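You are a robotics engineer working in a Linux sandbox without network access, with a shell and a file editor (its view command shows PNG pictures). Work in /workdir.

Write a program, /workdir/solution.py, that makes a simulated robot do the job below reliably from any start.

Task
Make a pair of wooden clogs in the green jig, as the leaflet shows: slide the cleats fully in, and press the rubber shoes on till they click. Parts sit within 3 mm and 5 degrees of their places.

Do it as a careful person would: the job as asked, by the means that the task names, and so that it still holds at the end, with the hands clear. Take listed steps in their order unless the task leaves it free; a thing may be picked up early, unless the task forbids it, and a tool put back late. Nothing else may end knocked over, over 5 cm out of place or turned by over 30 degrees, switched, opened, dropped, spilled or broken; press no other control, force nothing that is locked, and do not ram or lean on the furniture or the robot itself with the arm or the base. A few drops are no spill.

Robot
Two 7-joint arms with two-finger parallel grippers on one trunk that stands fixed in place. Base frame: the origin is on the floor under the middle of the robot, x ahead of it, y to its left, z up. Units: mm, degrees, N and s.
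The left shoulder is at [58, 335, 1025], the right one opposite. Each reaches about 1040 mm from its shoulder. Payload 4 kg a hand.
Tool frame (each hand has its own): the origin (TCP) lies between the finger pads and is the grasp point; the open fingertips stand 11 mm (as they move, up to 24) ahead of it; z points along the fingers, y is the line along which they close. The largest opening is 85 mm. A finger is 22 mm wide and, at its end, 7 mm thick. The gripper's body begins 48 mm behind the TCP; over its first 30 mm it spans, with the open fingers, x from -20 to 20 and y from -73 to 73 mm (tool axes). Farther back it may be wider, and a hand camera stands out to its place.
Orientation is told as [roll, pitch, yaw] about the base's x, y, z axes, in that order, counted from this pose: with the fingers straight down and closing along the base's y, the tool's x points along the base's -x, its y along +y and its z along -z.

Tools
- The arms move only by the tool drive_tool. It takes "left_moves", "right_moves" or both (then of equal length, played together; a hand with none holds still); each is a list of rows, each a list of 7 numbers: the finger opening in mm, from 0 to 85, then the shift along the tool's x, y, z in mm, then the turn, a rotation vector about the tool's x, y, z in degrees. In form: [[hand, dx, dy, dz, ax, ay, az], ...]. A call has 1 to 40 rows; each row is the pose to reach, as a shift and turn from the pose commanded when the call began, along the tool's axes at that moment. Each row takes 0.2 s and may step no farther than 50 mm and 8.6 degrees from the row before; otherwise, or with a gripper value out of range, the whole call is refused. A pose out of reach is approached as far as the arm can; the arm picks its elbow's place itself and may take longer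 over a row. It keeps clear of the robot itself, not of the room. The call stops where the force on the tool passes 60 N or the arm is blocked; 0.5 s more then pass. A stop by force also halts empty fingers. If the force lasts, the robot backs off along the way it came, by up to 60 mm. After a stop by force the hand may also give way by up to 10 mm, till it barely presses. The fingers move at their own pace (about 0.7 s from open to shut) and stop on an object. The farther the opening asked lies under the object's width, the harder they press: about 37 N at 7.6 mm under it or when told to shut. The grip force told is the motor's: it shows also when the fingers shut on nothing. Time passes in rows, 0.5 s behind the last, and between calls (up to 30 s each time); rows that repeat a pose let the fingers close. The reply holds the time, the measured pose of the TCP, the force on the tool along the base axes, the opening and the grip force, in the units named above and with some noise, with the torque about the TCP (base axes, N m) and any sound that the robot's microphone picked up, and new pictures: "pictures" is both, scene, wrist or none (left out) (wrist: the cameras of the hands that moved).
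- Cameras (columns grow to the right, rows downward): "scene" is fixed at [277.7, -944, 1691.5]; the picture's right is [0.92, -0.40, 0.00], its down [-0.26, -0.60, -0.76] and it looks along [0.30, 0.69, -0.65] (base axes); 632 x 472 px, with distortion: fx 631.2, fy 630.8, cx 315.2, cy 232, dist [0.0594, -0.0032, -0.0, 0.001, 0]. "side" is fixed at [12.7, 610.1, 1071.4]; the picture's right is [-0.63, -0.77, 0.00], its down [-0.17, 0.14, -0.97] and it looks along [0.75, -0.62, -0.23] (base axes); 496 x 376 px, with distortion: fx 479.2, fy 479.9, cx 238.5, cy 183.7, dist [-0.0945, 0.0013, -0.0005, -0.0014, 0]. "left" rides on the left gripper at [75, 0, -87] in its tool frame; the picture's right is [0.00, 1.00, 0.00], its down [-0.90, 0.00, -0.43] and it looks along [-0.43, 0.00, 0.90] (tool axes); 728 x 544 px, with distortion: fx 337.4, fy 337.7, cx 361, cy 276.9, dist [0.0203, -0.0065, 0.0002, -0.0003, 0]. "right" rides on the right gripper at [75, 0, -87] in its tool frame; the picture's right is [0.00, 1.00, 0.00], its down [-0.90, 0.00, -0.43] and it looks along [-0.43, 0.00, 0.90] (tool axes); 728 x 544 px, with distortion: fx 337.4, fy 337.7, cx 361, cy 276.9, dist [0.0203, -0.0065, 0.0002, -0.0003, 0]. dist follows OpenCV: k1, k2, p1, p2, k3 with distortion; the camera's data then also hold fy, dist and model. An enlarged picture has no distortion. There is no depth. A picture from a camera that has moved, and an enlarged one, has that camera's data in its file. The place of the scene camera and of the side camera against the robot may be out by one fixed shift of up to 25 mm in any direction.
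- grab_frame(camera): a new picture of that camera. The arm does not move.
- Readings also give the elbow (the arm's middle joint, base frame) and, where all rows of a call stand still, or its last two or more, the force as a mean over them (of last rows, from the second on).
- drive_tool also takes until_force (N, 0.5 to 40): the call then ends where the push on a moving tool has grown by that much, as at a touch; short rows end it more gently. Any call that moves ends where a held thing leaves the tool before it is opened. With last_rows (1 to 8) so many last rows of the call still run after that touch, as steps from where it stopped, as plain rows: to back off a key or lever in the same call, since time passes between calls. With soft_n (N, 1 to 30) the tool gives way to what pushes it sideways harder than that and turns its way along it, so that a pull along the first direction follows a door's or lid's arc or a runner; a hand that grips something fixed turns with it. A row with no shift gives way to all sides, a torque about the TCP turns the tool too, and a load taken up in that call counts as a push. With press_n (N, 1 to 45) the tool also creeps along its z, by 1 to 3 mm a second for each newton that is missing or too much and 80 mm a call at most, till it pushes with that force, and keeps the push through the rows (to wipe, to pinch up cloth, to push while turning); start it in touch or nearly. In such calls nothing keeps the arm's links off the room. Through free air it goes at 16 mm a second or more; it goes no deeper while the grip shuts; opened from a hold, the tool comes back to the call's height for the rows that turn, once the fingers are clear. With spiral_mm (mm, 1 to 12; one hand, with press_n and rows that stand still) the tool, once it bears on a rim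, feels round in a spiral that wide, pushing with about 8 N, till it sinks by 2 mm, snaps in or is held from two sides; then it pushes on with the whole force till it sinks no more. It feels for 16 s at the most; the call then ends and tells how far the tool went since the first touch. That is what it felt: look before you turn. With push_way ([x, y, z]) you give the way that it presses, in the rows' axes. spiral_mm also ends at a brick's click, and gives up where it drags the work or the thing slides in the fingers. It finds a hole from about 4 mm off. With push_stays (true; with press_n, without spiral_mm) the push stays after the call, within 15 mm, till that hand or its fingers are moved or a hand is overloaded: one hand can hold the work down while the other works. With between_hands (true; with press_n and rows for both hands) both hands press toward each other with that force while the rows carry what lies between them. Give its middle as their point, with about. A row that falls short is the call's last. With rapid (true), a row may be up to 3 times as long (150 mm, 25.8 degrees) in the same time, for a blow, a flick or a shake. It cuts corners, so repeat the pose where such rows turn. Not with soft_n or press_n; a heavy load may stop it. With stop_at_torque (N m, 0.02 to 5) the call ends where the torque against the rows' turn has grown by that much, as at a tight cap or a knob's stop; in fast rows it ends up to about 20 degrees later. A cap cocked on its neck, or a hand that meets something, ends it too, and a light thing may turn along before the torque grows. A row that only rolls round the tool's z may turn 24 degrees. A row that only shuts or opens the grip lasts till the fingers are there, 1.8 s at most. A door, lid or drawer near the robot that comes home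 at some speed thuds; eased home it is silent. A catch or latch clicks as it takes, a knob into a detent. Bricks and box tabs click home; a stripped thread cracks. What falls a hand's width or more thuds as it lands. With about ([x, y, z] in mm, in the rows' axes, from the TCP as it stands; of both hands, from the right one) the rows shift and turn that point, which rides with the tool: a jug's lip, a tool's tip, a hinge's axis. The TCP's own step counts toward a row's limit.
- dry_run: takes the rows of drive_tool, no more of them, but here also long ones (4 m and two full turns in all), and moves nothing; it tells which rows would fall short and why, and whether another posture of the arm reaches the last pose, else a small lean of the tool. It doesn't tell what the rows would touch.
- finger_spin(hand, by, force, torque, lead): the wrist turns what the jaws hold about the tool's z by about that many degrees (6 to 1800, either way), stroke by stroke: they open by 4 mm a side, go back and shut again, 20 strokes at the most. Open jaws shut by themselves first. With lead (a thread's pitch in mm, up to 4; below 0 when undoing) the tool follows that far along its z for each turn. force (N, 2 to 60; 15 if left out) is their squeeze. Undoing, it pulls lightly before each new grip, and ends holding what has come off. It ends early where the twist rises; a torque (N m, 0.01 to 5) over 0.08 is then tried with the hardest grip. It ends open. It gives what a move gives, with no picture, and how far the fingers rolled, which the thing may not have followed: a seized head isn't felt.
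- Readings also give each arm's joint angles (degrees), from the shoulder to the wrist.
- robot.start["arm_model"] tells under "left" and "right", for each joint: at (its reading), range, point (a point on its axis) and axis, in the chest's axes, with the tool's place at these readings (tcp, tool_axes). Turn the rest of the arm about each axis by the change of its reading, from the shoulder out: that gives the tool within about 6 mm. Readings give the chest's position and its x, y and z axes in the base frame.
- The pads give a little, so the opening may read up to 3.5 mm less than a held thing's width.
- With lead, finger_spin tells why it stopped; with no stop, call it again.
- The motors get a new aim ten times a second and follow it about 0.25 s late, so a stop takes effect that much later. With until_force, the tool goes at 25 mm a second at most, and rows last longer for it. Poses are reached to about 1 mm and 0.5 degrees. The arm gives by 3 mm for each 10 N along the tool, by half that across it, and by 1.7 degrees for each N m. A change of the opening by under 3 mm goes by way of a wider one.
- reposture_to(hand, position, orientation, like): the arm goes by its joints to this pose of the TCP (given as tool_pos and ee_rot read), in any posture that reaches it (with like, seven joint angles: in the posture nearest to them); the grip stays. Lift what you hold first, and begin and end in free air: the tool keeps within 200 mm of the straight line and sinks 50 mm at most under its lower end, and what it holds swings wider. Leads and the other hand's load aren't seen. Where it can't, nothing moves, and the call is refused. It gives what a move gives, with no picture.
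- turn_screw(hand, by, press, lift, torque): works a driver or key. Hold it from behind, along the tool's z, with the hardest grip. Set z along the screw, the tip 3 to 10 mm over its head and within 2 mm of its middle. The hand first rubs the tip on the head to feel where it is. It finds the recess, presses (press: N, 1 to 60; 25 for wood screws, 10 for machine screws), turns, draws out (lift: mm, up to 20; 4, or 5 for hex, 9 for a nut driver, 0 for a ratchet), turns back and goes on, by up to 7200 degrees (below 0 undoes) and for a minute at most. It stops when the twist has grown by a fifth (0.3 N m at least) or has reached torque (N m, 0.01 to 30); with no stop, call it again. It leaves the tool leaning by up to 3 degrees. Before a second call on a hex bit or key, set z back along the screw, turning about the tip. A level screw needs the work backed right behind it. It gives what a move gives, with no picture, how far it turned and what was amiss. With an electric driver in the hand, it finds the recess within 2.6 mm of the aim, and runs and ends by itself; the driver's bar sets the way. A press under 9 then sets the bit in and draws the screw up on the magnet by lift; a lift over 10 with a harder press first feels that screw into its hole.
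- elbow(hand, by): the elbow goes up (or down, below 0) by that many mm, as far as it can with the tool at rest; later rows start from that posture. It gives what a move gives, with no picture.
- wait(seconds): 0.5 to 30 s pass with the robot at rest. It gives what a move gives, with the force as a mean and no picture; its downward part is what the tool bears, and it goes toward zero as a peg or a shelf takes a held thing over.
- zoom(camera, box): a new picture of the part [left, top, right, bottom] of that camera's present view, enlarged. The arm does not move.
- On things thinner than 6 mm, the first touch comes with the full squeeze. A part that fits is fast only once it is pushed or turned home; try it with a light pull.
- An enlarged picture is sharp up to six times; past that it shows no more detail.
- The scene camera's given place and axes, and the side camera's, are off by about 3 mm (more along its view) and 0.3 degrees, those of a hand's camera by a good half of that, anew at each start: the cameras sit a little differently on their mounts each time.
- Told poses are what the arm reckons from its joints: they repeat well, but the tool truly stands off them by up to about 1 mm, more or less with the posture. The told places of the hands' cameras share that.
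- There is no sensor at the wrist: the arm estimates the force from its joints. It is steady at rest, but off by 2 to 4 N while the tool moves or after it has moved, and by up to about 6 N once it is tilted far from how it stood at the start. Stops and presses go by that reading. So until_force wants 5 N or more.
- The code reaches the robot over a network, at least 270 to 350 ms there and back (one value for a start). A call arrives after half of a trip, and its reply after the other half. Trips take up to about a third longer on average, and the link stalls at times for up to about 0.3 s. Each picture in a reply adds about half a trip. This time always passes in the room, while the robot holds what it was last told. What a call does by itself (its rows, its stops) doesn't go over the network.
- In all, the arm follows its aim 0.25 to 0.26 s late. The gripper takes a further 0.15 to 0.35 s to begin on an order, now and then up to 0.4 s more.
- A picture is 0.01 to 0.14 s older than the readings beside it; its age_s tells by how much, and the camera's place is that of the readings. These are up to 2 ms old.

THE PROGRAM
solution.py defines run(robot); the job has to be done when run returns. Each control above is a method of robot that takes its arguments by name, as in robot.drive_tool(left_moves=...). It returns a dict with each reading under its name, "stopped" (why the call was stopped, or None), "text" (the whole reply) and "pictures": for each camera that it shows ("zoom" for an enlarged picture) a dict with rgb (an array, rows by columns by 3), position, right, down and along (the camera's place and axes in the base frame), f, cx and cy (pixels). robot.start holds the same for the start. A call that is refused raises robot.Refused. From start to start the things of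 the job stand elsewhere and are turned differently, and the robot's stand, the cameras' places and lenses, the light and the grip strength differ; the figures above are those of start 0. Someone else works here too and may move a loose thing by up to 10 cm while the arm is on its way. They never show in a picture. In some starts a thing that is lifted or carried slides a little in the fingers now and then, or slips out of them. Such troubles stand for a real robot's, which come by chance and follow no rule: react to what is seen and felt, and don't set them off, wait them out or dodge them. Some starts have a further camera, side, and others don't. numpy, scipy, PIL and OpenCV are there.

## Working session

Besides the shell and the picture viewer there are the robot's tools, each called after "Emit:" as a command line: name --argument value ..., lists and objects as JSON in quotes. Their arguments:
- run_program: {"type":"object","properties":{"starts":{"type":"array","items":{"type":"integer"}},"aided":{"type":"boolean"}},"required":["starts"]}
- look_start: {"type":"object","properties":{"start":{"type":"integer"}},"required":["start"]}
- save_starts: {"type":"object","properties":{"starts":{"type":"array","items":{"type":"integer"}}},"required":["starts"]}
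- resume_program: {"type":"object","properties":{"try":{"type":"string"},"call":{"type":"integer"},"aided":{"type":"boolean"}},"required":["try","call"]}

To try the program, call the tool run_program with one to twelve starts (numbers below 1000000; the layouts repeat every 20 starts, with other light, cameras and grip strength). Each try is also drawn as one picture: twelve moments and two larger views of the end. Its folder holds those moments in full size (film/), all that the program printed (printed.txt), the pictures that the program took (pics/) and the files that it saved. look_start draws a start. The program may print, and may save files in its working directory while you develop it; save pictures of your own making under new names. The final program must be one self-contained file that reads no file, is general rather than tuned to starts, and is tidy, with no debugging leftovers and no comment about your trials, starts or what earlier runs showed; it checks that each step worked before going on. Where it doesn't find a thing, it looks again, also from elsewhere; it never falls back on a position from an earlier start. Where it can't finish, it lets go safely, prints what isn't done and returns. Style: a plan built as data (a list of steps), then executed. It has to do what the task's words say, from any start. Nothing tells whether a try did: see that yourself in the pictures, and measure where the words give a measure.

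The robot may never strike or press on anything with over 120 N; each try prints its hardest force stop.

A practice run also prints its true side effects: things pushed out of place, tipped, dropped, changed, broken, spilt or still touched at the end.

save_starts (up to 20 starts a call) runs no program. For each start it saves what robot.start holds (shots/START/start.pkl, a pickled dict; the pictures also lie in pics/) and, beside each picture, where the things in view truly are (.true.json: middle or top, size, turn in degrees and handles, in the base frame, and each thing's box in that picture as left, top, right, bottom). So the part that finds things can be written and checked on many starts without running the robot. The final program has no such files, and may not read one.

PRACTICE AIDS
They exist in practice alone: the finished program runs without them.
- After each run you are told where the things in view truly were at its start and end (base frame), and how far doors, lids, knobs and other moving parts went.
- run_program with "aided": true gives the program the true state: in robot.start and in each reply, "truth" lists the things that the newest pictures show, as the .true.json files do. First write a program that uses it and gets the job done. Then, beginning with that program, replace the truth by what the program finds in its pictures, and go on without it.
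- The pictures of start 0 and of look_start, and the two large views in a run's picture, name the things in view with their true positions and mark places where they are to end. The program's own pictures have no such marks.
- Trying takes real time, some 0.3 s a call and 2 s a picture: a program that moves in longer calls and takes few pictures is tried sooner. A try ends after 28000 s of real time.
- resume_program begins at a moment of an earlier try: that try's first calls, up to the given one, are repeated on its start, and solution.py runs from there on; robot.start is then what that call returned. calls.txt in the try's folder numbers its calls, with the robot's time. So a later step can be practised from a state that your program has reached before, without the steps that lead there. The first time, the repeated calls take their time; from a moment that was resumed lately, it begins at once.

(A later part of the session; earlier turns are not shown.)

```bash
cd /workdir && ls runs/008_start7 | head -100; wc runs/008_start7/printed.txt; cat runs/008_start7/printed.txt | cut -c1-220 | sed -n 1,200p
```

```text
c008.pkl
c009.pkl
c012.pkl
c013.pkl
c016.pkl
c018.pkl
c023.pkl
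c029.pkl
c032.pkl
c034.pkl
c039.pkl
c045.pkl
c048.pkl
c050.pkl
c056.pkl
c071.pkl
c074.pkl
c076.pkl
c082.pkl
c098.pkl
c101.pkl
c103.pkl
c110.pkl
c128.pkl
c131.pkl
c133.pkl
c139.pkl
c154.pkl
c157.pkl
c159.pkl
c167.pkl
c183.pkl
c186.pkl
c188.pkl
c195.pkl
c212.pkl
c215.pkl
c217.pkl
c225.pkl
c242.pkl
c245.pkl
c247.pkl
c253.pkl
c271.pkl
calls.txt
film
film.png
pics
printed.txt
solution.py
trace.txt
v016_01_det.jpg
v018_02_close.jpg
v023_03_hover.jpg
v029_04_after.jpg
v032_05_det.jpg
v034_06_close.jpg
v039_07_hover.jpg
v045_08_after.jpg
v048_09_det.jpg
v050_10_close.jpg
v056_11_hover.jpg
v071_12_after.jpg
v074_13_det.jpg
v076_14_close.jpg
v082_15_hover.jpg
v098_16_after.jpg
v101_17_det.jpg
v103_18_close.jpg
v110_19_hover.jpg
v128_20_after.jpg
v131_21_det.jpg
v133_22_close.jpg
v139_23_hover.jpg
v154_24_after.jpg
v157_25_det.jpg
v159_26_close.jpg
v167_27_hover.jpg
v183_28_after.jpg
v186_29_det.jpg
v188_30_close.jpg
v195_31_hover.jpg
v212_32_after.jpg
v215_33_det.jpg
v217_34_close.jpg
v225_35_hover.jpg
v242_36_after.jpg
v245_37_det.jpg
v247_38_close.jpg
v253_39_hover.jpg
v271_40_after.jpg
  173  2143 13406 runs/008_start7/printed.txt
[8] calibrated True [ 74.89  -0.15 -87.12]
[9] jig [707.22 -19.31 738.79   0.12  -0.12   0.07] [187.58 167.54 142.86]
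[12] calibrated True [ 73.57  -0.98 -85.52]
[13] jig [707.68 -20.49 737.56  -0.04  -0.36   0.  ] [168.81 148.76 125.47]
[14] ===== sole right 0
[16] detect sole [(array([ 658.62, -373.73,  749.18,   -3.12]), np.float64(1.0), 218)]
[18] close 15 [ 658.15 -373.64  748.68   -0.11    0.02   -3.14] 1.0 203
[21] held 56.2 [-0.04  0.11  0.21  0.02  0.08  0.12]
[23] in hand [-0.   -0.01  0.02  0.01  0.07 -0.05] 0.8974358974358975 195
[23] jig [706.98 -20.55 738.84   0.02  -0.1   -0.  ] 1.0 183
[24] low [ -0.03 -50.06  37.79  -0.01  -0.12  -0.25] [ 0.3  0.8 -1.2] 56.2 []
[25] side [  0.47 -46.86  38.19  -0.01  -0.12  -0.25] [ 0.2 -0.5 -1. ] 56.2 []
[26] down [  0.61 -47.2   25.08  -0.1   -0.02  -0.17] [ 0.7 -0.3  7.2] 56.2 []
[29] placed [  0.44 -47.13  24.84   0.03   0.03  -0.2 ] 1.0 215 0.8947368421052632
[30] ===== sole left 0
[32] detect sole [(array([672.47, 314.44, 748.81,   5.19]), np.float64(1.0), 218)]
[34] close 15 [671.98 314.55 748.41   0.06   0.01   5.27] 1.0 201
[37] held 56.2 [ 0.04  0.15 -0.01  0.13  0.09 -0.12]
[39] in hand [ 0.04  0.01  0.12 -0.15 -0.09 -0.01] 0.8601036269430051 193
[39] jig [706.8  -19.58 739.    -0.07  -0.14   0.02] 0.9226190476190477 168
[40] low [ 0.08 49.89 38.4  -0.17 -0.04 -0.26] [-0.9 -0.7 -1.2] 56.2 []
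[41] side [ 0.17 47.2  37.79 -0.17 -0.04 -0.16] [ 0.6  1.3 -0.6] 56.2 []
[42] down [-0.1  47.33 24.59  0.12  0.06 -0.18] [-2.   0.5  6.2] 56.2 []
[45] placed [ 0.   47.11 24.78  0.11  0.02 -0.07] 1.0 218 0.8849557522123894
[46] ===== cleat left -1
[48] detect cleat [(array([650.26, 203.12, 744.6 ,   5.19]), np.float64(0.78), 82)]
[50] close 15 [650.45 203.9  748.74   0.01  -0.25   5.09] 0.9895833333333334 192
[53] held 69.8 [-0.03 -0.17  0.27 -0.    0.15  0.11]
[56] in hand [-0.25 -0.01 -0.3  -0.05 -0.26 -0.02] 0.8489583333333334 192
[56] jig [706.69 -19.4  739.    -0.09  -0.11  -0.11] 0.7464788732394366 142
[57] low [-45.83 120.02  36.99  -0.15   0.1   -0.16] [-0.4 -0.3 -0.9] 69.8 []
[58] down [-45.43 120.08  34.89  -0.06   0.1   -0.13] [-0.2 -1.2  0.8] 69.8 []
[59] down [-45.07 120.08  34.8   -0.06   0.    -0.13] [ 0.9 -0.8  2.2] 69.8 []
[60] slide [-45.33 115.98  34.59  -0.06   0.1   -0.13] [0.3 1.3 2. ] 69.8 []
[61] slide [-45.55 109.98  34.58  -0.06   0.    -0.13] [0.9 2.4 2.1] 69.8 []
[62] slide [-45.73  95.94  34.76   0.04   0.    -0.11] [-0.7  1.6  2.1] 69.8 []
[63] slide [-45.34  74.84  34.62   0.04   0.1   -0.21] [0.9 2.3 2.2] 69.8 []
[64] slide [-45.25  56.14  34.59   0.04   0.    -0.11] [0.2 3.6 2.3] 69.8 []
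[65] slide [-45.33  49.14  34.48   0.04   0.    -0.11] [1.2 1.2 2.1] 69.8 []
[66] slide [-45.39  46.94  34.58   0.04   0.1   -0.11] [0.1 3.5 2.8] 69.8 []
[67] slide [-45.35  46.9   34.57   0.14   0.2    0.02] [-1.   6.3  3.8] 69.8 []
[71] placed [-45.3   47.08  34.9    0.01   0.2   -0.09] 0.7911392405063291 158 0.8506224066390041
[72] ===== cleat left 1
[74] detect cleat [(array([587.2 , 201.25, 749.48,   5.18]), np.float64(0.93), 70)]
[76] close 15 [587.63 198.64 749.35   0.01   0.16   5.36] 0.765625 192
[79] held 69.8 [ 0.62 -0.37 -0.24 -0.02 -0.16 -0.06]
[82] in hand [-0.1  -0.02 -0.75 -0.02 -0.47 -0.06] 0.7760416666666666 192
[82] jig [706.5  -19.22 738.92   0.07  -0.1    0.04] 0.8333333333333334 120
[84] low [ 45.78 119.97  37.44   0.     0.19  -0.17] [-0.3 -0.7 -1.7] 69.8 []
[85] down [ 45.97 119.77  34.34   0.     0.19  -0.17] [-0.3 -1.7 -0.4] 69.8 []
[86] down [ 46.13 119.67  34.34   0.     0.09  -0.17] [-0.1 -1.3  1. ] 69.8 []
[87] slide [ 46.43 115.17  34.45   0.     0.09  -0.07] [-0.6  1.7  1.7] 69.8 []
[88] slide [ 46.49 110.77  34.56   0.    -0.01  -0.07] [0.7 1.  1.1] 69.8 []
[89] slide [46.57 94.67 34.47  0.   -0.01 -0.17] [1.2 0.8 2.1] 69.8 []
[90] slide [46.3  74.87 34.4   0.    0.09 -0.17] [0.9 1.7 2.3] 69.8 []
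[91] slide [46.19 54.33 34.42  0.1   0.09 -0.14] [0.2 2.  2.3] 69.8 []
[92] slide [45.94 49.37 34.43  0.   -0.01 -0.07] [0.8 1.6 2.6] 69.8 []
[93] slide [45.98 46.83 34.53  0.1   0.09 -0.04] [-0.6  3.4  2.6] 69.8 []
[94] slide [46.02 46.79 34.53  0.2   0.19 -0.02] [-1.9  6.7  3. ] 69.8 []
[98] placed [45.7  47.19 34.48  0.16 -0.25 -0.23] 0.7848101265822784 158 0.9024390243902439
[99] ===== cleat right -1
[101] detect cleat [(array([ 569.77, -260.5 ,  750.61,   -3.13]), np.float64(0.98), 94), (array([ 631.78, -263.66,  743.52,   -2.64]), np.float64(0.91), 82)]
[103] close 15 [ 570.05 -260.88  751.47    0.01    0.13   -3.07] 0.8645833333333334 192
[107] held 69.8 [ 0.35  0.39  0.63 -0.29 -0.03 -0.2 ]
[110] in hand [-0.29  0.03 -2.53  0.09 -0.48  0.18] 0.6770833333333334 192
[110] jig [707.06 -20.71 738.94   0.05  -0.06   0.07] 0.9300699300699301 143
[114] low [ -46.02 -118.99   36.84    0.04   -0.1    -0.59] [ 0.8 -1.2  0.3] 69.8 []
[115] down [ -45.92 -119.39   35.24    0.04   -0.1    -0.59] [-0.5  0.   0.5] 69.8 []
[116] down [ -45.72 -119.29   35.24    0.04   -0.1    -0.59] [-0.4 -1.3  1.9] 69.8 []
[117] slide [ -45.75 -115.52   35.14   -0.16   -0.2    -0.64] [ 0.2 -1.   2.3] 69.8 []
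[118] slide [ -45.81 -109.82   35.03   -0.16   -0.1    -0.64] [-0.5  0.6  2.6] 69.8 []
[119] slide [-45.49 -95.48  35.22  -0.25  -0.1   -0.57] [-0.4 -0.9  3.9] 69.8 []
[120] slide [-45.67 -75.22  35.1   -0.16  -0.1   -0.64] [ 0.2 -0.4  2.5] 69.8 []
[121] slide [-45.84 -54.69  35.08  -0.25  -0.1   -0.67] [-0.2 -1.9  3.6] 69.8 []
[122] slide [-45.54 -49.38  35.08  -0.25  -0.1   -0.57] [-0.8 -2.   4.4] 69.8 []
[123] slide [-45.8  -46.68  35.07  -0.25   0.    -0.57] [-0.6 -2.6  4.5] 69.8 []
[124] slide [-45.73 -46.65  35.08  -0.35  -0.09  -0.69] [-1.  -5.   4.5] 69.8 []
[128] placed [-45.61 -47.02  34.69   0.02  -0.36  -0.65] 0.8860759493670886 158 0.8878923766816144
[129] ===== cleat right 1
[131] detect cleat [(array([ 631.64, -263.53,  743.51,   -2.78]), np.float64(0.95), 82)]
[133] close 15 [ 632.43 -263.92  748.77    0.     -0.18   -3.06] 0.9010416666666666 192
[136] held 69.8 [ 0.2  -0.3   0.45 -0.01 -0.02  0.26]
[139] in hand [ 0.12 -0.06 -0.01 -0.12 -0.33 -0.27] 0.8385416666666666 192
[139] jig [707.18 -20.53 738.72  -0.1   -0.07  -0.03] 0.8899082568807339 109
[140] low [  46.37 -120.27   37.25   -0.02    0.07   -0.14] [ 0.8 -0.8 -0.6] 69.8 []
[141] down [  47.35 -120.3    34.76    0.08   -0.23   -0.11] [-0.7 -0.4  4.3] 69.8 []
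[142] down [  47.45 -120.3    34.76    0.08   -0.23   -0.11] [-1.3 -0.9  6. ] 69.8 []
[143] slide [  48.41 -117.97   34.66   -0.02   -0.33   -0.34] [-0.1 -3.7  7.8] 69.8 []
[144] slide [  48.71 -116.94   34.57   -0.12   -0.33   -0.57] [-0.4 -6.8  6.7] 69.8 []
[145] slide [  50.72 -104.27   34.69   -0.31   -0.53   -0.92] [ 2.9 -7.3  5.1] 69.8 []
[146] slide [ 50.51 -87.65  34.92  -0.6   -0.52  -0.99] [  1.7 -12.1   7.6] 69.8 []
[147] slide [ 50.22 -70.26  35.24  -0.8   -0.22  -1.04] [ -0.8 -14.2   8.2] 69.8 []
[148] slide [ 51.03 -63.37  35.06  -0.8   -0.42  -1.15] [  0.8 -12.6   8.1] 69.8 []
[149] slide [ 49.63 -53.15  34.78  -0.31  -0.43  -0.42] [ 1.  -7.5  6.9] 69.8 []
[150] slide [ 49.63 -52.77  34.88  -0.5   -0.43  -0.57] [ 0.9 -9.5  7. ] 69.8 []
[154] placed [ 51.01 -49.44  35.91   0.54   0.2    2.53] 0.5569620253164557 158 0.2885572139303483
[155] ===== shoe right -1
[157] detect shoe [(array([ 695.68, -267.94,  749.36,   -3.16]), np.float64(1.0), 131), (array([ 758.92, -270.99,  747.86,   -2.92]), np.float64(0.95), 131)]
[159] close 15 [ 695.02 -267.11  747.76   -0.     -0.16   -2.68] 0.8702290076335878 131
[164] held 75.7 [-0.05 -0.02  0.3   0.    0.16 -0.02]
[167] in hand [-0.64 -0.06 -0.5  -0.17  1.06 -0.42] 0.9847328244274809 131
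[167] jig [709.44 -19.66 742.78  -0.04  -0.1   -0.35] 0.1079136690647482 139
[168] low [-45.99 -47.29  69.46  -0.23   0.2   -0.9 ] [1.4 0.  0. ] 75.7 []
[169] press [-45.9  -47.08  65.76  -0.23   0.2   -0.9 ] [-0.3 -0.1 -0.4] 75.7 []
[170] press [-46.   -46.78  63.96  -0.23   0.2   -0.9 ] [-0.7  0.2 -0.1] 75.7 []
[171] press [-46.01 -46.88  61.86  -0.23   0.2   -0.9 ] [ 0.9 -1.1  0.3] 75.7 []
[172] press [-45.71 -46.61  61.56  -0.03   0.2   -0.84] [ 0.7 -0.9  2. ] 75.7 []
[173] press [-45.17 -46.65  61.26   0.45   0.1   -0.81] [-1.2  0.2  5.6] 75.7 []
[174] press [-45.04 -46.55  61.06   0.74  -0.01  -0.82] [-0.8 -0.3  9.1] 75.7 []
[175] press [-44.81 -46.48  60.87   0.93  -0.1   -0.67] [-2.1 -0.4 11.5] 75.7 []
[176] press [-44.31 -46.18  60.67   1.22  -0.11  -0.59] [-2.7 -1.8 15. ] 75.7 []
[177] press [-43.84 -45.82  60.58   1.41  -0.31  -0.63] [-4.3 -2.4 19.3] 75.7 []
[178] press [-43.14 -45.61  60.68   1.41  -0.31  -0.63] [-4.7 -1.9 22.9] 75.7 []
[179] press [-42.08 -45.47  60.39   1.5   -0.51  -0.6 ] [-4.3 -2.6 27.4] 75.7 []
[183] placed [-47.17 -44.68  55.55  -0.21  -0.1   -4.37] 0.19083969465648856 131 0.234375
[184] ===== shoe right 1
[186] detect shoe [(array([ 759.08, -270.52,  747.19,   -3.24]), np.float64(0.96), 131)]
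[188] close 15 [ 757.64 -270.44  747.35   -0.01   -0.09   -3.48] 0.0916030534351145 131
[191] held 0.0 [ 2.66  0.12  9.72 -0.09 -0.31  0.15]
[192] NOTE ['stopped in row 3 (right hand): the held thing left the tool; the commanded pose is now the measured one']
[195] in hand [-1.52 -0.17  1.02  0.01  5.66  0.01] 0.297029702970297 101
[195] jig [709.96 -22.69 742.66   0.06  -0.15   0.72] 0.24413145539906103 213
[197] low [ 50.89 -49.42  68.21  -0.32   0.12   2.58] [ 0.4 -0.1  0.9] 0.0 []
[198] press [ 50.99 -48.92  64.91  -0.32   0.12   2.58] [ 0.5  0.2 -0.2] 0.0 []
[199] press [ 51.08 -48.82  63.31  -0.32   0.12   2.58] [ 0.2  0.2 -0.2] 0.0 []
[200] press [ 50.98 -48.77  62.91  -0.23  -0.08   2.61] [1.1 0.1 2.5] 0.0 []
[201] press [ 51.23 -48.82  62.81  -0.32   0.02   2.58] [-0.2 -0.6  5.1] 0.0 []
[202] press [ 51.23 -48.82  62.81  -0.32   0.02   2.58] [-1.6 -1.   7.9] 0.0 []
[203] press [ 51.31 -48.82  62.72  -0.13  -0.37   2.65] [-3.7 -1.1 12.6] 0.0 []
[204] press [ 51.71 -48.73  62.82  -0.13  -0.37   2.65] [-4.7 -2.  14.7] 0.0 []
[205] press [ 51.7  -48.78  62.82  -0.03  -0.57   2.58] [-4.5 -1.9 19.3] 0.0 []
[206] press [ 51.7  -48.78  62.82  -0.03  -0.57   2.58] [-5.1 -2.5 21.3] 0.0 []
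[207] press [ 52.05 -49.08  62.92  -0.03  -0.67   2.58] [-7.  -2.1 25.8] 0.0 []
[208] press [ 52.59 -48.94  63.02   0.07  -0.77   2.72] [-8.4 -2.2 27.5] 0.0 []
[212] placed [ 51.15 -50.65  49.87   0.1   -0.11   3.77] 0.6641221374045801 131 0.2727272727272727
[213] ===== shoe left -1
[215] detect shoe [(array([774.6 , 224.56, 748.03,   6.82]), np.float64(0.92), 131), (array([712.11, 217.27, 748.82,   6.75]), np.float64(0.92), 131), (array([778.67, 204.14, 744.22,   6.54]), np.float64(0.76), 131)]
[217] close 15 [711.96 215.39 747.02  -0.04  -0.14   6.03] 0.9923664122137404 131
[222] held 75.7 [-0.21 -0.97  1.25  0.14 -0.16 -0.01]
[225] in hand [-1.05  0.32 -0.91  0.11  1.14  0.31] 0.9312977099236641 131
[225] jig [709.44 -21.22 740.4    0.13  -0.12   1.89] 0.17177914110429449 163
[227] low [-45.59  47.04  68.63  -0.12   0.12  -0.11] [ 0.6 -1.  -0.1] 75.7 []
[228] press [-45.69  47.23  65.33  -0.12   0.12  -0.11] [-0.8  0.  -0.4] 75.7 []
[229] press [-45.31  46.72  63.23  -0.12   0.12  -0.11] [-0.5 -0.1 -1.3] 75.7 []
[230] press [-45.37  46.85  62.94  -0.02   0.02  -0.18] [ 0.7 -0.6  2.9] 75.7 []
[231] press [-45.27  46.88  62.84   0.07   0.02  -0.15] [-0.9  0.4  5.4] 75.7 []
[232] press [-45.27  46.88  62.84   0.07   0.02  -0.15] [-2.2  0.9  8.1] 75.7 []
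[233] press [-44.97  46.84  62.94  -0.02   0.02  -0.18] [-3.   2.  11.7] 75.7 []
[234] press [-44.84  46.83  62.84  -0.02  -0.08  -0.18] [-4.9  3.  16.9] 75.7 []
[235] press [-45.01  46.77  62.84   0.07  -0.18  -0.15] [-5.3  3.  20.8] 75.7 []
[236] press [-44.97  46.77  62.75   0.07  -0.28  -0.15] [-5.2  2.3 24.8] 75.7 []
[237] press [-44.97  46.77  62.75   0.07  -0.28  -0.15] [-6.8  3.1 28.6] 75.7 []
[238] press [-44.83  46.77  62.75   0.07  -0.38  -0.25] [-8.2  3.3 32.3] 75.7 []
[242] placed [-46.51  50.32  55.6    0.16   0.22   2.59] 0.40458015267175573 131 0.18446601941747573
[243] ===== shoe left 1
[245] detect shoe [(array([774.71, 224.6 , 748.16,   6.93]), np.float64(0.88), 131), (array([778.61, 204.6 , 744.85,   6.78]), np.float64(0.79), 131), (array([496.8 , 195.71, 753.4 ,   0.67]), np.float64(0.73), 131)]
[247] close 18 [497.15 195.72 757.75  -0.02   0.12   0.12] 0.33587786259541985 131
[250] held 0.0 [-0.24  0.01  0.07  0.12 -0.12 -0.19]
[253] in hand [ 0.54 -0.13  2.58 -0.04 -0.59 -0.15] 0.33962264150943394 106
[253] jig [708.53 -20.66 738.28   0.24  -0.11   1.31] 0.21226415094339623 212
[256] low [45.87 47.17 69.04  0.1   0.04 -0.14] [ 0.2 -0.3 -0.4] 0.0 []
[257] press [44.86 46.98 65.34  0.1   0.04 -0.14] [-0.1 -0.2  0.4] 0.0 []
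[258] press [45.36 47.16 63.44  0.1   0.04 -0.14] [-0.6  0.2 -0.1] 0.0 []
[259] press [45.55 46.85 61.34  0.1   0.04 -0.14] [ 0.8  0.  -0.4] 0.0 []
[260] press [45.27 47.85 59.24  0.1   0.04 -0.14] [1.2 0.4 1.7] 0.0 []
[261] press [44.88 47.35 58.05  0.1  -0.06 -0.24] [ 0.7 -0.3  1.4] 0.0 []
[262] press [44.88 47.42 58.05  0.01 -0.06 -0.17] [-1.1  0.   4.6] 0.0 []
[263] press [44.88 47.42 58.05  0.01 -0.06 -0.17] [-2.9  0.9  8. ] 0.0 []
[264] press [44.91 47.42 57.95  0.01 -0.16 -0.17] [-4.6  1.3 11.5] 0.0 []
[265] press [44.91 47.42 57.95  0.01 -0.16 -0.17] [-6.4  1.9 14.6] 0.0 []
[266] press [44.91 47.42 57.95  0.01 -0.16 -0.17] [-7.9  2.5 18.5] 0.0 []
[267] press [44.84 47.4  57.96 -0.09 -0.26 -0.2 ] [-9.7  3.2 21.9] 0.0 []
[271] placed [45.13 49.22 56.19 -0.35 -0.14 -4.77] 0.20610687022900764 131 0.23834196891191708
```

```bash
cd /workdir && awk '$1>=133 && $1<=154' runs/008_start7/trace.txt | cut -c1-260; awk '$1>=54 && $1<=70' runs/008_start7/trace.txt | cut -c1-260
```

```text
134 240.3 right 2 [629.7, -263.8, 800.7] [0.1, 15.1, 177.2] F [-0.1, 0.0, 0.6] M [0.05, -0.11, 0.04] 85.0 0.0 [36.2, 50.3, 47.2, 96.9, -54.7, 40.2, 33.0] []
135 242.3 right 6 [630.0, -264.3, 782.8] [0.1, 15.1, 177.2] F [-0.4, -0.2, 0.0] M [-0.04, -0.21, 0.18] 85.0 0.1 [35.1, 51.7, 45.2, 97.4, -56.5, 38.0, 34.6] []
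136 244.3 right 1 [630.1, -264.1, 783.3] [0.0, 15.2, 177.2] F [0.2, 0.0, 0.7] M [-0.03, -0.07, 0.07] 69.8 42.5 [35.1, 51.6, 45.2, 97.4, -56.5, 38.0, 34.6] []
137 247.5 right 12 [750.9, -140.6, 821.8] [0.2, 15.4, 179.6] F [-1.0, -0.3, -1.0] M [0.0, -0.35, 0.08] 69.8 42.9 [37.1, 64.0, 51.6, 59.3, -48.5, 59.9, 7.3] []
138 249.2 right 4 [751.3, -140.7, 811.9] [0.2, 15.4, 179.6] F [-0.8, -1.8, -0.6] M [0.21, -0.27, 0.22] 69.8 42.5 [37.0, 64.6, 51.1, 59.6, -48.8, 58.9, 7.6] []
140 251.0 right 2 [751.3, -140.7, 810.8] [0.0, 14.7, -179.9] F [0.8, -0.8, -0.6] M [0.08, -0.01, 0.22] 69.8 42.5 [36.4, 64.9, 50.7, 58.7, -48.7, 59.9, 7.8] []
141 253.1 right 6 [752.1, -140.8, 808.3] [-0.1, 15.0, -179.9] F [-0.7, -0.4, 4.3] M [0.02, -0.18, 0.24] 69.8 42.4 [36.4, 64.9, 50.4, 59.0, -48.9, 59.1, 8.1] []
142 254.3 right 2 [752.2, -140.8, 808.3] [-0.1, 15.0, -179.9] F [-1.3, -0.9, 6.0] M [0.09, -0.16, 0.26] 69.8 43.0 [36.4, 64.9, 50.4, 59.0, -48.9, 59.1, 8.1] []
143 256.0 right 4 [753.1, -138.4, 808.2] [0.0, 15.1, 179.9] F [-0.1, -3.7, 7.8] M [0.12, -0.22, 0.2] 69.8 42.7 [36.5, 65.1, 50.5, 58.6, -48.7, 59.1, 7.4] []
144 257.6 right 4 [753.4, -137.3, 808.1] [0.1, 15.1, 179.7] F [-0.4, -6.8, 6.7] M [0.08, -0.25, 0.19] 69.8 42.8 [36.6, 65.3, 50.6, 58.3, -48.5, 59.3, 6.8] []
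145 260.1 right 8 [755.3, -124.5, 808.2] [0.3, 15.3, 179.4] F [2.9, -7.3, 5.1] M [-0.09, -0.32, 0.13] 69.8 43.0 [37.3, 65.9, 50.8, 56.6, -48.0, 59.8, 4.4] []
146 262.7 right 9 [755.1, -107.7, 808.4] [0.6, 15.3, 179.4] F [1.7, -12.1, 7.6] M [0.06, -0.19, 0.03] 69.8 42.2 [38.6, 67.1, 52.4, 54.4, -48.5, 61.4, 2.1] []
147 265.4 right 9 [755.0, -90.2, 808.7] [0.8, 15.0, 179.4] F [-0.8, -14.2, 8.2] M [-0.03, -0.13, 0.07] 69.8 43.2 [39.2, 68.0, 52.5, 51.5, -47.7, 62.9, -0.9] []
148 267.1 right 4 [755.7, -83.3, 808.5] [0.8, 15.2, 179.3] F [0.8, -12.6, 8.1] M [-0.15, -0.25, 0.05] 69.8 42.7 [39.5, 68.3, 52.5, 50.6, -47.6, 63.2, -1.9] []
149 268.5 right 3 [754.3, -73.4, 808.2] [0.3, 15.2, 179.9] F [1.0, -7.5, 6.9] M [0.03, -0.05, 0.21] 69.8 42.9 [39.9, 68.4, 52.2, 50.2, -47.7, 63.2, -2.0] []
150 270.0 right 3 [754.3, -72.9, 808.3] [0.5, 15.2, 179.8] F [0.9, -9.5, 7.0] M [-0.11, -0.07, 0.17] 69.8 43.2 [40.0, 68.5, 52.3, 49.9, -47.5, 63.4, -2.4] []
151 271.2 right 2 [754.1, -72.8, 808.3] [0.5, 15.2, -179.9] F [0.2, -0.8, -1.5] M [0.04, -0.2, 0.22] 69.8 43.4 [39.9, 68.4, 52.1, 50.0, -47.5, 63.3, -2.1] []
152 272.9 right 1 [754.0, -72.9, 808.3] [0.5, 15.2, -179.9] F [0.2, 0.4, -0.1] M [-0.02, -0.03, 0.09] 78.8 0.1 [39.9, 68.4, 52.1, 50.1, -47.5, 63.3, -2.1] []
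153 274.6 right 4 [754.2, -73.3, 849.0] [0.5, 15.2, -179.9] F [0.7, 0.3, -0.7] M [-0.13, -0.11, -0.01] 78.8 0.1 [39.3, 65.6, 52.5, 47.7, -45.5, 67.2, -3.4] []
54 105.4 left 8 [658.4, 100.9, 820.7] [0.2, 15.1, -179.9] F [-0.2, 0.5, -1.0] M [-0.2, 0.02, -0.05] 69.8 42.6 [52.4, 59.5, 59.0, 79.9, -55.9, 54.9, 13.6] []
55 107.0 left 4 [658.3, 101.0, 810.9] [0.2, 15.2, -179.9] F [0.0, 0.3, -0.5] M [-0.15, 0.05, 0.08] 69.8 42.2 [52.2, 60.2, 58.3, 80.3, -56.5, 53.8, 14.0] []
57 108.9 left 2 [659.1, 100.9, 810.4] [0.2, 14.6, 179.8] F [-0.4, -0.3, -0.9] M [0.0, -0.01, -0.02] 69.8 42.1 [51.6, 60.4, 58.1, 79.4, -56.2, 54.7, 13.9] []
58 110.8 left 6 [659.5, 100.9, 808.3] [0.1, 14.6, 179.8] F [-0.2, -1.2, 0.8] M [-0.02, -0.05, 0.01] 69.8 42.8 [51.5, 60.5, 57.8, 79.5, -56.2, 54.3, 13.9] ["stopped in row 6 (left hand): the force on the tool changed by as much as was asked; the commanded pose 
59 112.1 left 2 [659.8, 100.9, 808.2] [0.1, 14.7, 179.8] F [0.9, -0.8, 2.2] M [-0.04, 0.01, 0.02] 69.8 42.9 [51.5, 60.5, 57.8, 79.5, -56.2, 54.2, 14.0] []
60 113.8 left 4 [659.6, 96.8, 808.0] [0.1, 14.6, 179.8] F [0.3, 1.3, 2.0] M [-0.05, 0.15, -0.01] 69.8 43.2 [51.8, 60.7, 57.8, 79.0, -56.0, 54.5, 13.2] []
61 115.2 left 3 [659.3, 90.8, 808.0] [0.1, 14.7, 179.8] F [0.9, 2.4, 2.1] M [-0.24, 0.26, -0.08] 69.8 42.4 [52.2, 60.9, 57.9, 78.5, -55.8, 54.6, 12.2] []
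62 117.7 left 8 [659.1, 76.7, 808.2] [0.0, 14.7, 179.8] F [-0.7, 1.6, 2.1] M [-0.05, -0.11, -0.09] 69.8 42.7 [53.1, 61.5, 57.9, 77.0, -55.2, 55.2, 10.0] []
63 120.3 left 9 [659.5, 55.6, 808.1] [0.0, 14.6, 179.7] F [0.9, 2.3, 2.2] M [-0.12, 0.21, -0.07] 69.8 42.9 [54.1, 62.4, 58.0, 74.3, -54.4, 56.4, 6.7] []
64 123.0 left 9 [659.5, 36.9, 808.1] [0.0, 14.7, 179.8] F [0.2, 3.6, 2.3] M [-0.38, 0.13, -0.09] 69.8 43.2 [55.3, 63.7, 59.1, 71.9, -54.8, 57.9, 4.1] []
65 124.7 left 4 [659.4, 29.9, 808.0] [0.0, 14.7, 179.8] F [1.2, 1.2, 2.1] M [-0.08, 0.28, -0.01] 69.8 42.6 [55.6, 63.9, 59.1, 71.1, -54.6, 58.2, 3.2] []
66 126.1 left 3 [659.4, 27.7, 808.1] [0.0, 14.6, 179.8] F [0.1, 3.5, 2.8] M [-0.17, 0.25, -0.01] 69.8 42.4 [55.6, 64.1, 59.1, 70.6, -54.4, 58.5, 2.6] []
67 127.6 left 3 [659.5, 27.6, 808.1] [-0.1, 14.5, 179.9] F [-1.0, 6.3, 3.8] M [-0.11, 0.37, -0.1] 69.8 42.7 [55.6, 64.2, 59.1, 70.3, -54.3, 58.7, 2.3] []
68 128.8 left 2 [659.4, 27.7, 808.1] [-0.1, 14.6, 179.9] F [1.5, 0.6, 0.8] M [-0.11, 0.29, -0.04] 69.8 42.8 [55.6, 64.1, 59.0, 70.5, -54.3, 58.5, 2.4] []
69 130.4 left 1 [659.9, 27.7, 807.8] [-0.1, 14.6, 179.9] F [0.1, 0.1, -1.0] M [-0.13, 0.09, -0.02] 78.8 0.0 [55.5, 64.1, 59.0, 70.4, -54.2, 58.6, 2.4] []
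70 132.0 left 4 [660.3, 28.2, 847.6] [-0.1, 14.6, 179.9] F [-0.2, 0.4, -0.2] M [-0.23, -0.04, -0.09] 78.8 0.1 [55.5, 61.1, 60.2, 68.5, -51.3, 62.3, 0.7] []
```

View /workdir/runs/008_start7/v139_23_hover.jpg

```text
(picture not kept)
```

View /workdir/runs/008_start7/v154_24_after.jpg

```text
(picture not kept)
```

```bash
cd /workdir && python3 mont.py /tmp/m.png 2 runs/008_start7/v186_29_det.jpg runs/008_start7/v188_30_close.jpg runs/008_start7/v183_28_after.jpg runs/008_start7/v245_37_det.jpg; cat mont.py; head -5 runs/008_start7/calls.txt; ls runs runs/008_start7/pics | head -40; nproc; free -g
```

```text
import sys
from PIL import Image
out=sys.argv[1]; n=int(sys.argv[2]); fs=sys.argv[3:]
ims=[Image.open(f) for f in fs]
w=max(i.width for i in ims);h=max(i.height for i in ims)
W=Image.new('RGB',(n*w,((len(ims)+n-1)//n)*h))
for k,i in enumerate(ims): W.paste(i,((k%n)*w,(k//n)*h))
W.save(out)
1 2.5 s drive_tool
2 4.4 s drive_tool
3 7.0 s drive_tool
4 9.2 s drive_tool
5 11.2 s drive_tool
runs:
002_start7
003_start7
004_start7
006_start7
007_start7
008_start7

runs/008_start7/pics:
000_left.json
000_left.png
000_right.json
000_right.png
000_scene.json
000_scene.png
000_side.json
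000_side.png
010_left.json
010_left.png
011_left.json
011_left.png
015_right.json
015_right.png
016_right.json
016_right.png
020_right.json
020_right.png
023_right.json
023_right.png
029_right.json
029_right.png
037_right.json
037_right.png
041_left.json
041_left.png
044_left.json
044_left.png
050_left.json
050_left.png
058_left.json
2
               total        used        free      shared  buff/cache   available
Mem:               3           0           3           0           0           3
Swap:              0           0           0
```

View /tmp/m.png

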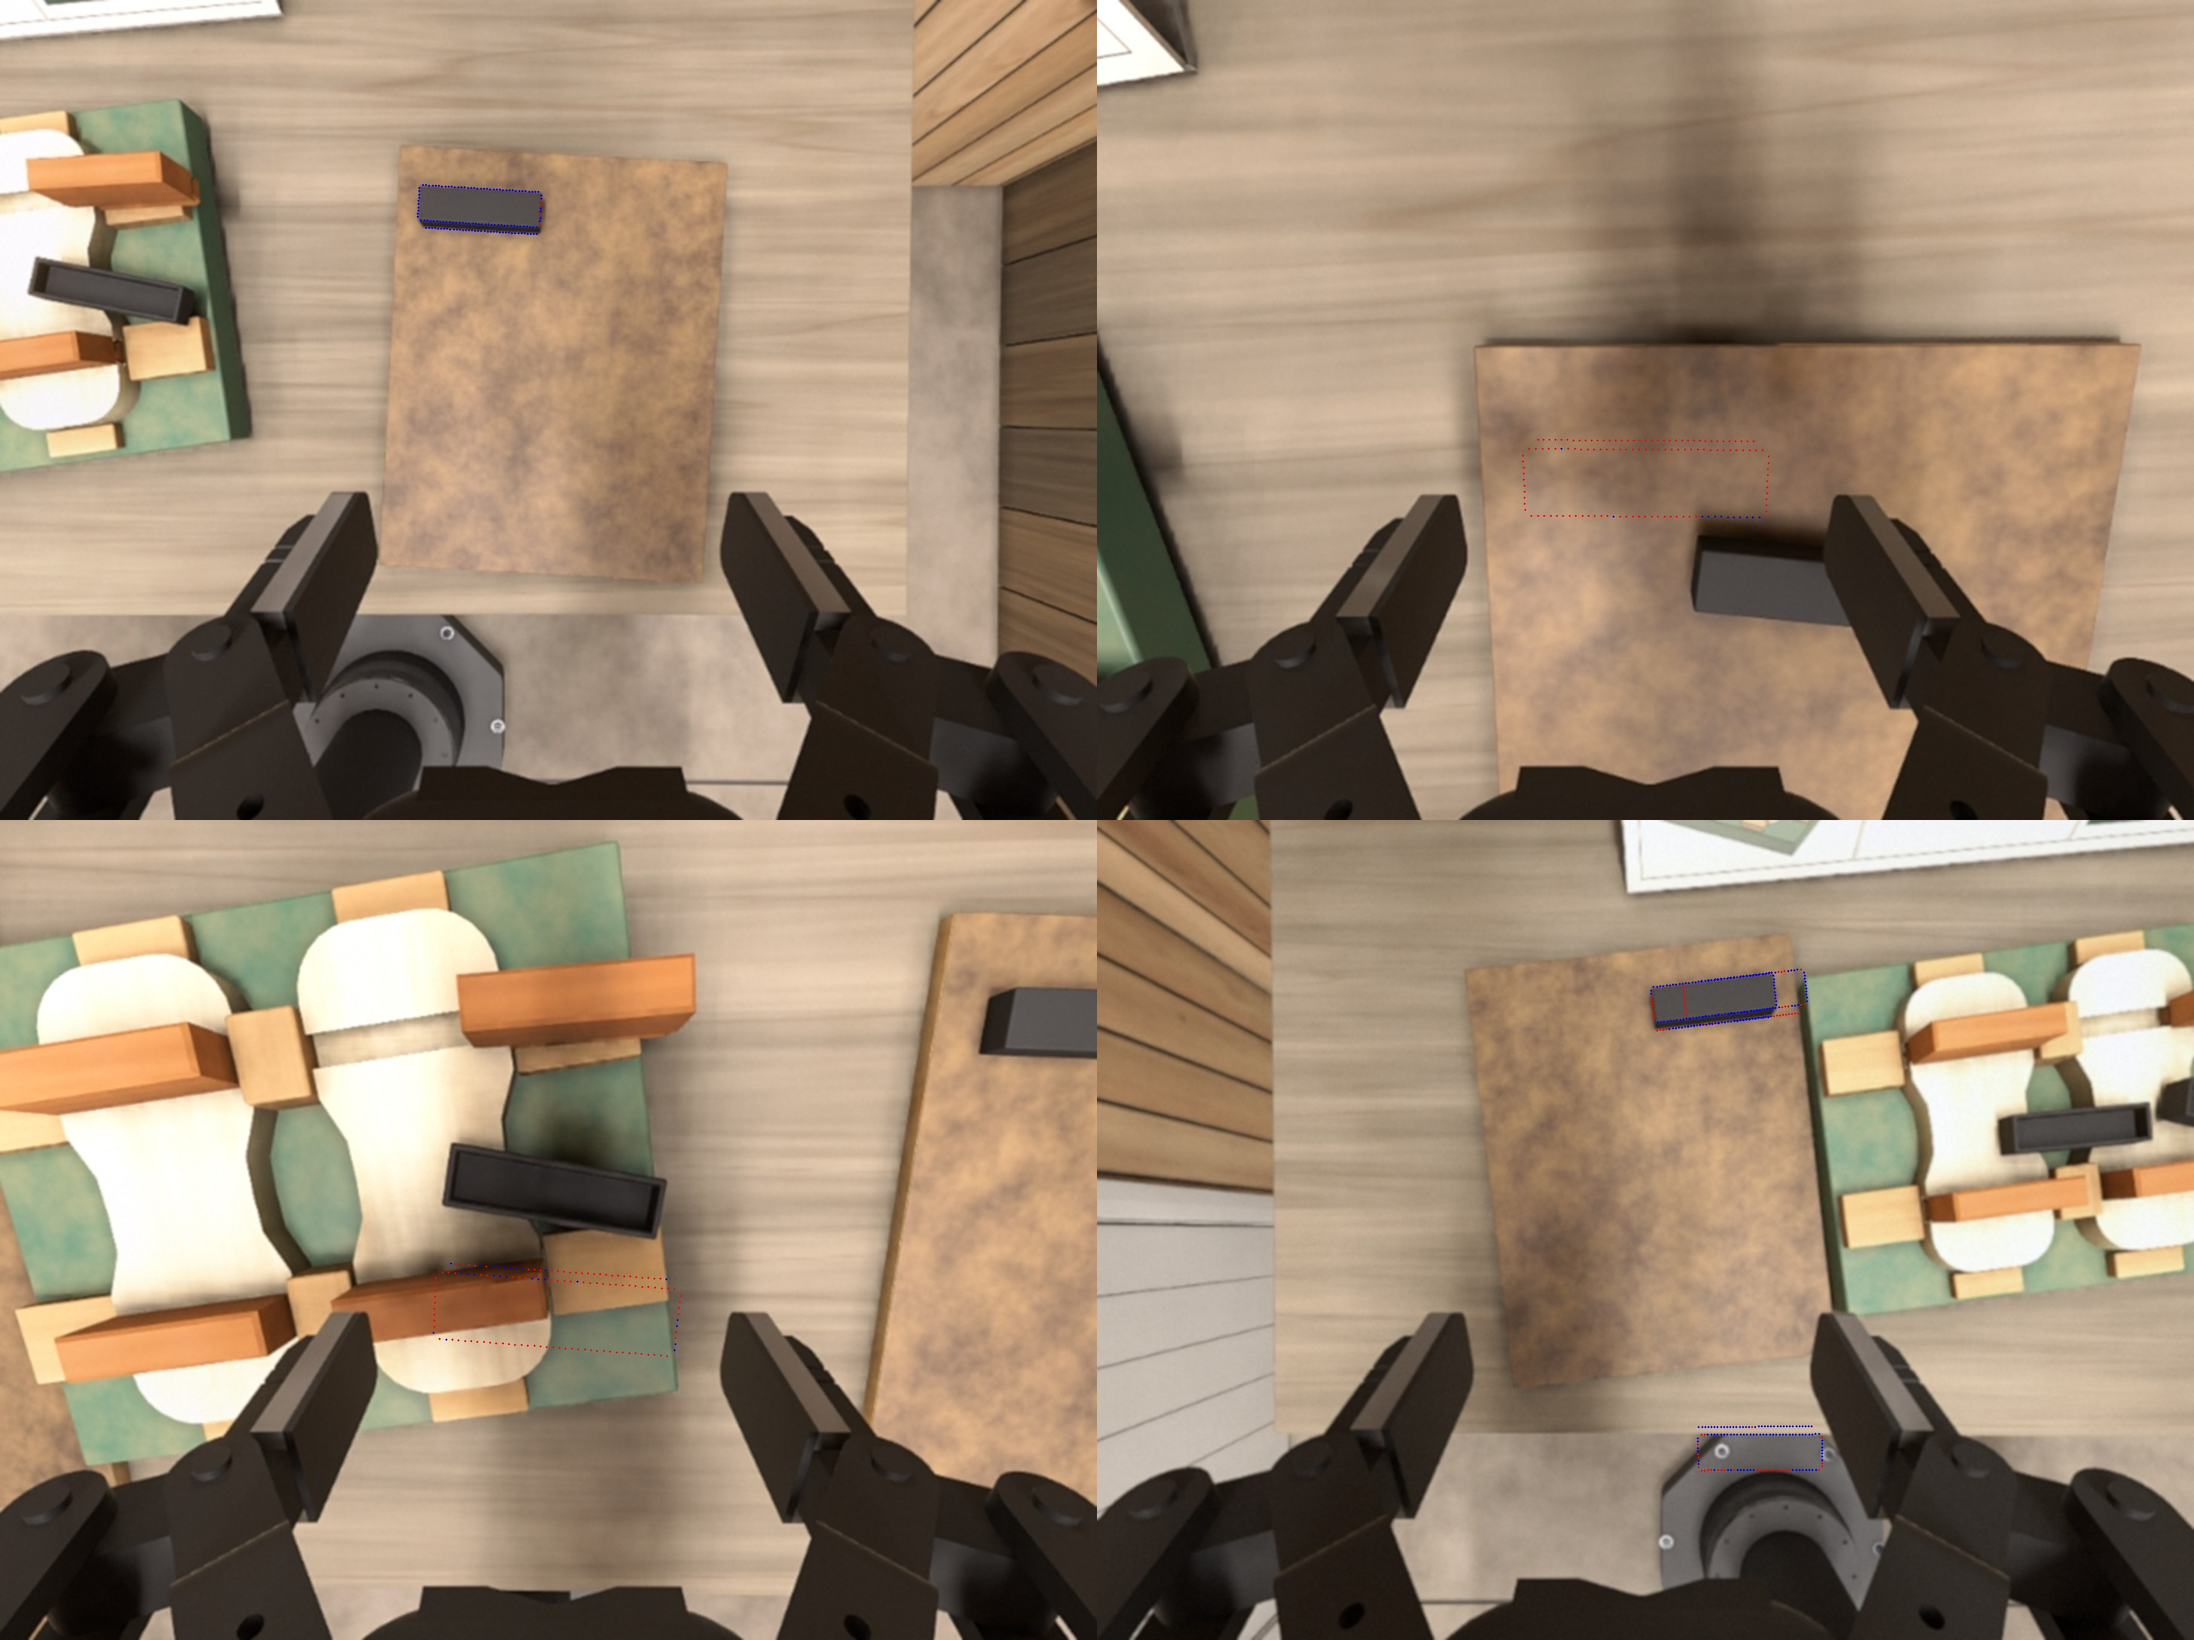

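```bash
cd /workdir && grep -h "commanded pose" runs/*/trace.txt 2>/dev/null | sed 's/.*\[\([^[]*\)$/\1/' | sort | uniq -c | sort -rn | head; cat runs/008_start7/pics/015_right.json | head -c 900; echo; ls runs/008_start7/pics | tail -n +9 | grep png | tr '\n' ' '; ls runs/008_start7/c*.pkl | wc -l; cat vis0.py | head -60
```

```text
      2 "stopped in row 6 (left hand): the force on the tool changed by as much as was asked; the commanded pose now lies on the row's line, as far along as the tool got"]
      1 'stopped in row 3 (right hand): the held thing left the tool; the commanded pose is now the measured one']
      1 "stopped in row 5 (right hand): the force on the tool changed by as much as was asked; the commanded pose now lies on the row's line, as far along as the tool got"]
{"position": [611.1, -30.4, 1110.0], "right": [-0.0006, -1.0, -0.0037], "down": [-1.0, 0.0006, 0.0059], "along": [-0.0059, 0.0037, -1.0], "f": 337.4, "cx": 361.0, "cy": 276.9, "fy": 337.7, "dist": [0.0203, -0.0065, 0.0002, -0.0003, 0], "model": "radial", "age_s": 0.039}
010_left.png 011_left.png 015_right.png 016_right.png 020_right.png 023_right.png 029_right.png 037_right.png 041_left.png 044_left.png 050_left.png 058_left.png 062_left.png 065_left.png 072_left.png 091_left.png 095_left.png 097_left.png 104_left.png 123_left.png 127_right.png 129_right.png 137_right.png 158_right.png 161_right.png 163_right.png 170_right.png 187_right.png 190_right.png 193_right.png 201_right.png 219_right.png 222_right.png 224_right.png 232_right.png 251_right.png 254_left.png 256_left.png 265_left.png 283_left.png 286_left.png 288_left.png 295_left.png 314_left.png 44
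import numpy as np,cv2,pickle
from PIL import Image
def project(p,P):
    d=np.asarray(P,float)-p['position']
    z=d@p['along'];x=d@p['right']/z;y=d@p['down']/z
    if p.get('dist') is not None:
        k1,k2,p1,p2,k3=p['dist'];r2=x*x+y*y;g=1+r2*(k1+r2*(k2+r2*k3))
        x,y=x*g+2*p1*x*y+p2*(r2+2*x*x),y*g+p1*(r2+2*y*y)+2*p2*x*y
    return np.stack([p['cx']+p['f']*x,p['cy']+p.get('fy',p['f'])*y],-1)
def ray(p,u,v):
    K=np.array([[p['f'],0,p['cx']],[0,p.get('fy',p['f']),p['cy']],[0,0,1]])
    x,y=cv2.undistortPoints(np.array([[[u,v]]],float),K,np.array(p.get('dist',np.zeros(5)),float))[0,0]
    return p['along']+x*p['right']+y*p['down']
def hit(p,u,v,ax,val):
    r=ray(p,u,v);return p['position']+r*(val-p['position'][ax])/r[ax]
def ortho(p,z,x0,x1,y0,y1,s=4):
    X,Y=np.meshgrid(np.arange(x0,x1,1/s),np.arange(y0,y1,1/s),indexing='ij')
    uv=project(p,np.stack([X,Y,0*X+z],-1)).astype(np.float32)
    return cv2.remap(p['rgb'],uv[...,0],uv[...,1],cv2.INTER_CUBIC)
def grid(im,x0,x1,y0,y1,s=4,st=10):
    im=im.copy()
    for x in range(int(np.ceil(x0/st)*st),int(x1),st):
        for y in range(int(np.ceil(y0/st)*st),int(y1),st):
            cv2.circle(im,(int((y-y0)*s),int((x-x0)*s)),1,(255,0,0),-1)
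        cv2.putText(im,str(x),(0,int((x-x0)*s)+3),0,.35,(255,255,0))
    for y in range(int(np.ceil(y0/st)*st),int(y1),st): cv2.putText(im,str(y),(int((y-y0)*s)-10,10),0,.35,(255,255,0))
    return im
def load(f): return pickle.load(open(f+'.pkl','rb'))
def tri(obs):
    A=np.zeros((3,3));b=np.zeros(3)
    for p,u,v in obs:
        r=ray(p,u,v);r/=np.linalg.norm(r);M=np.eye(3)-np.outer(r,r);A+=M;b+=M@p['position']
    return np.linalg.solve(A,b)
```

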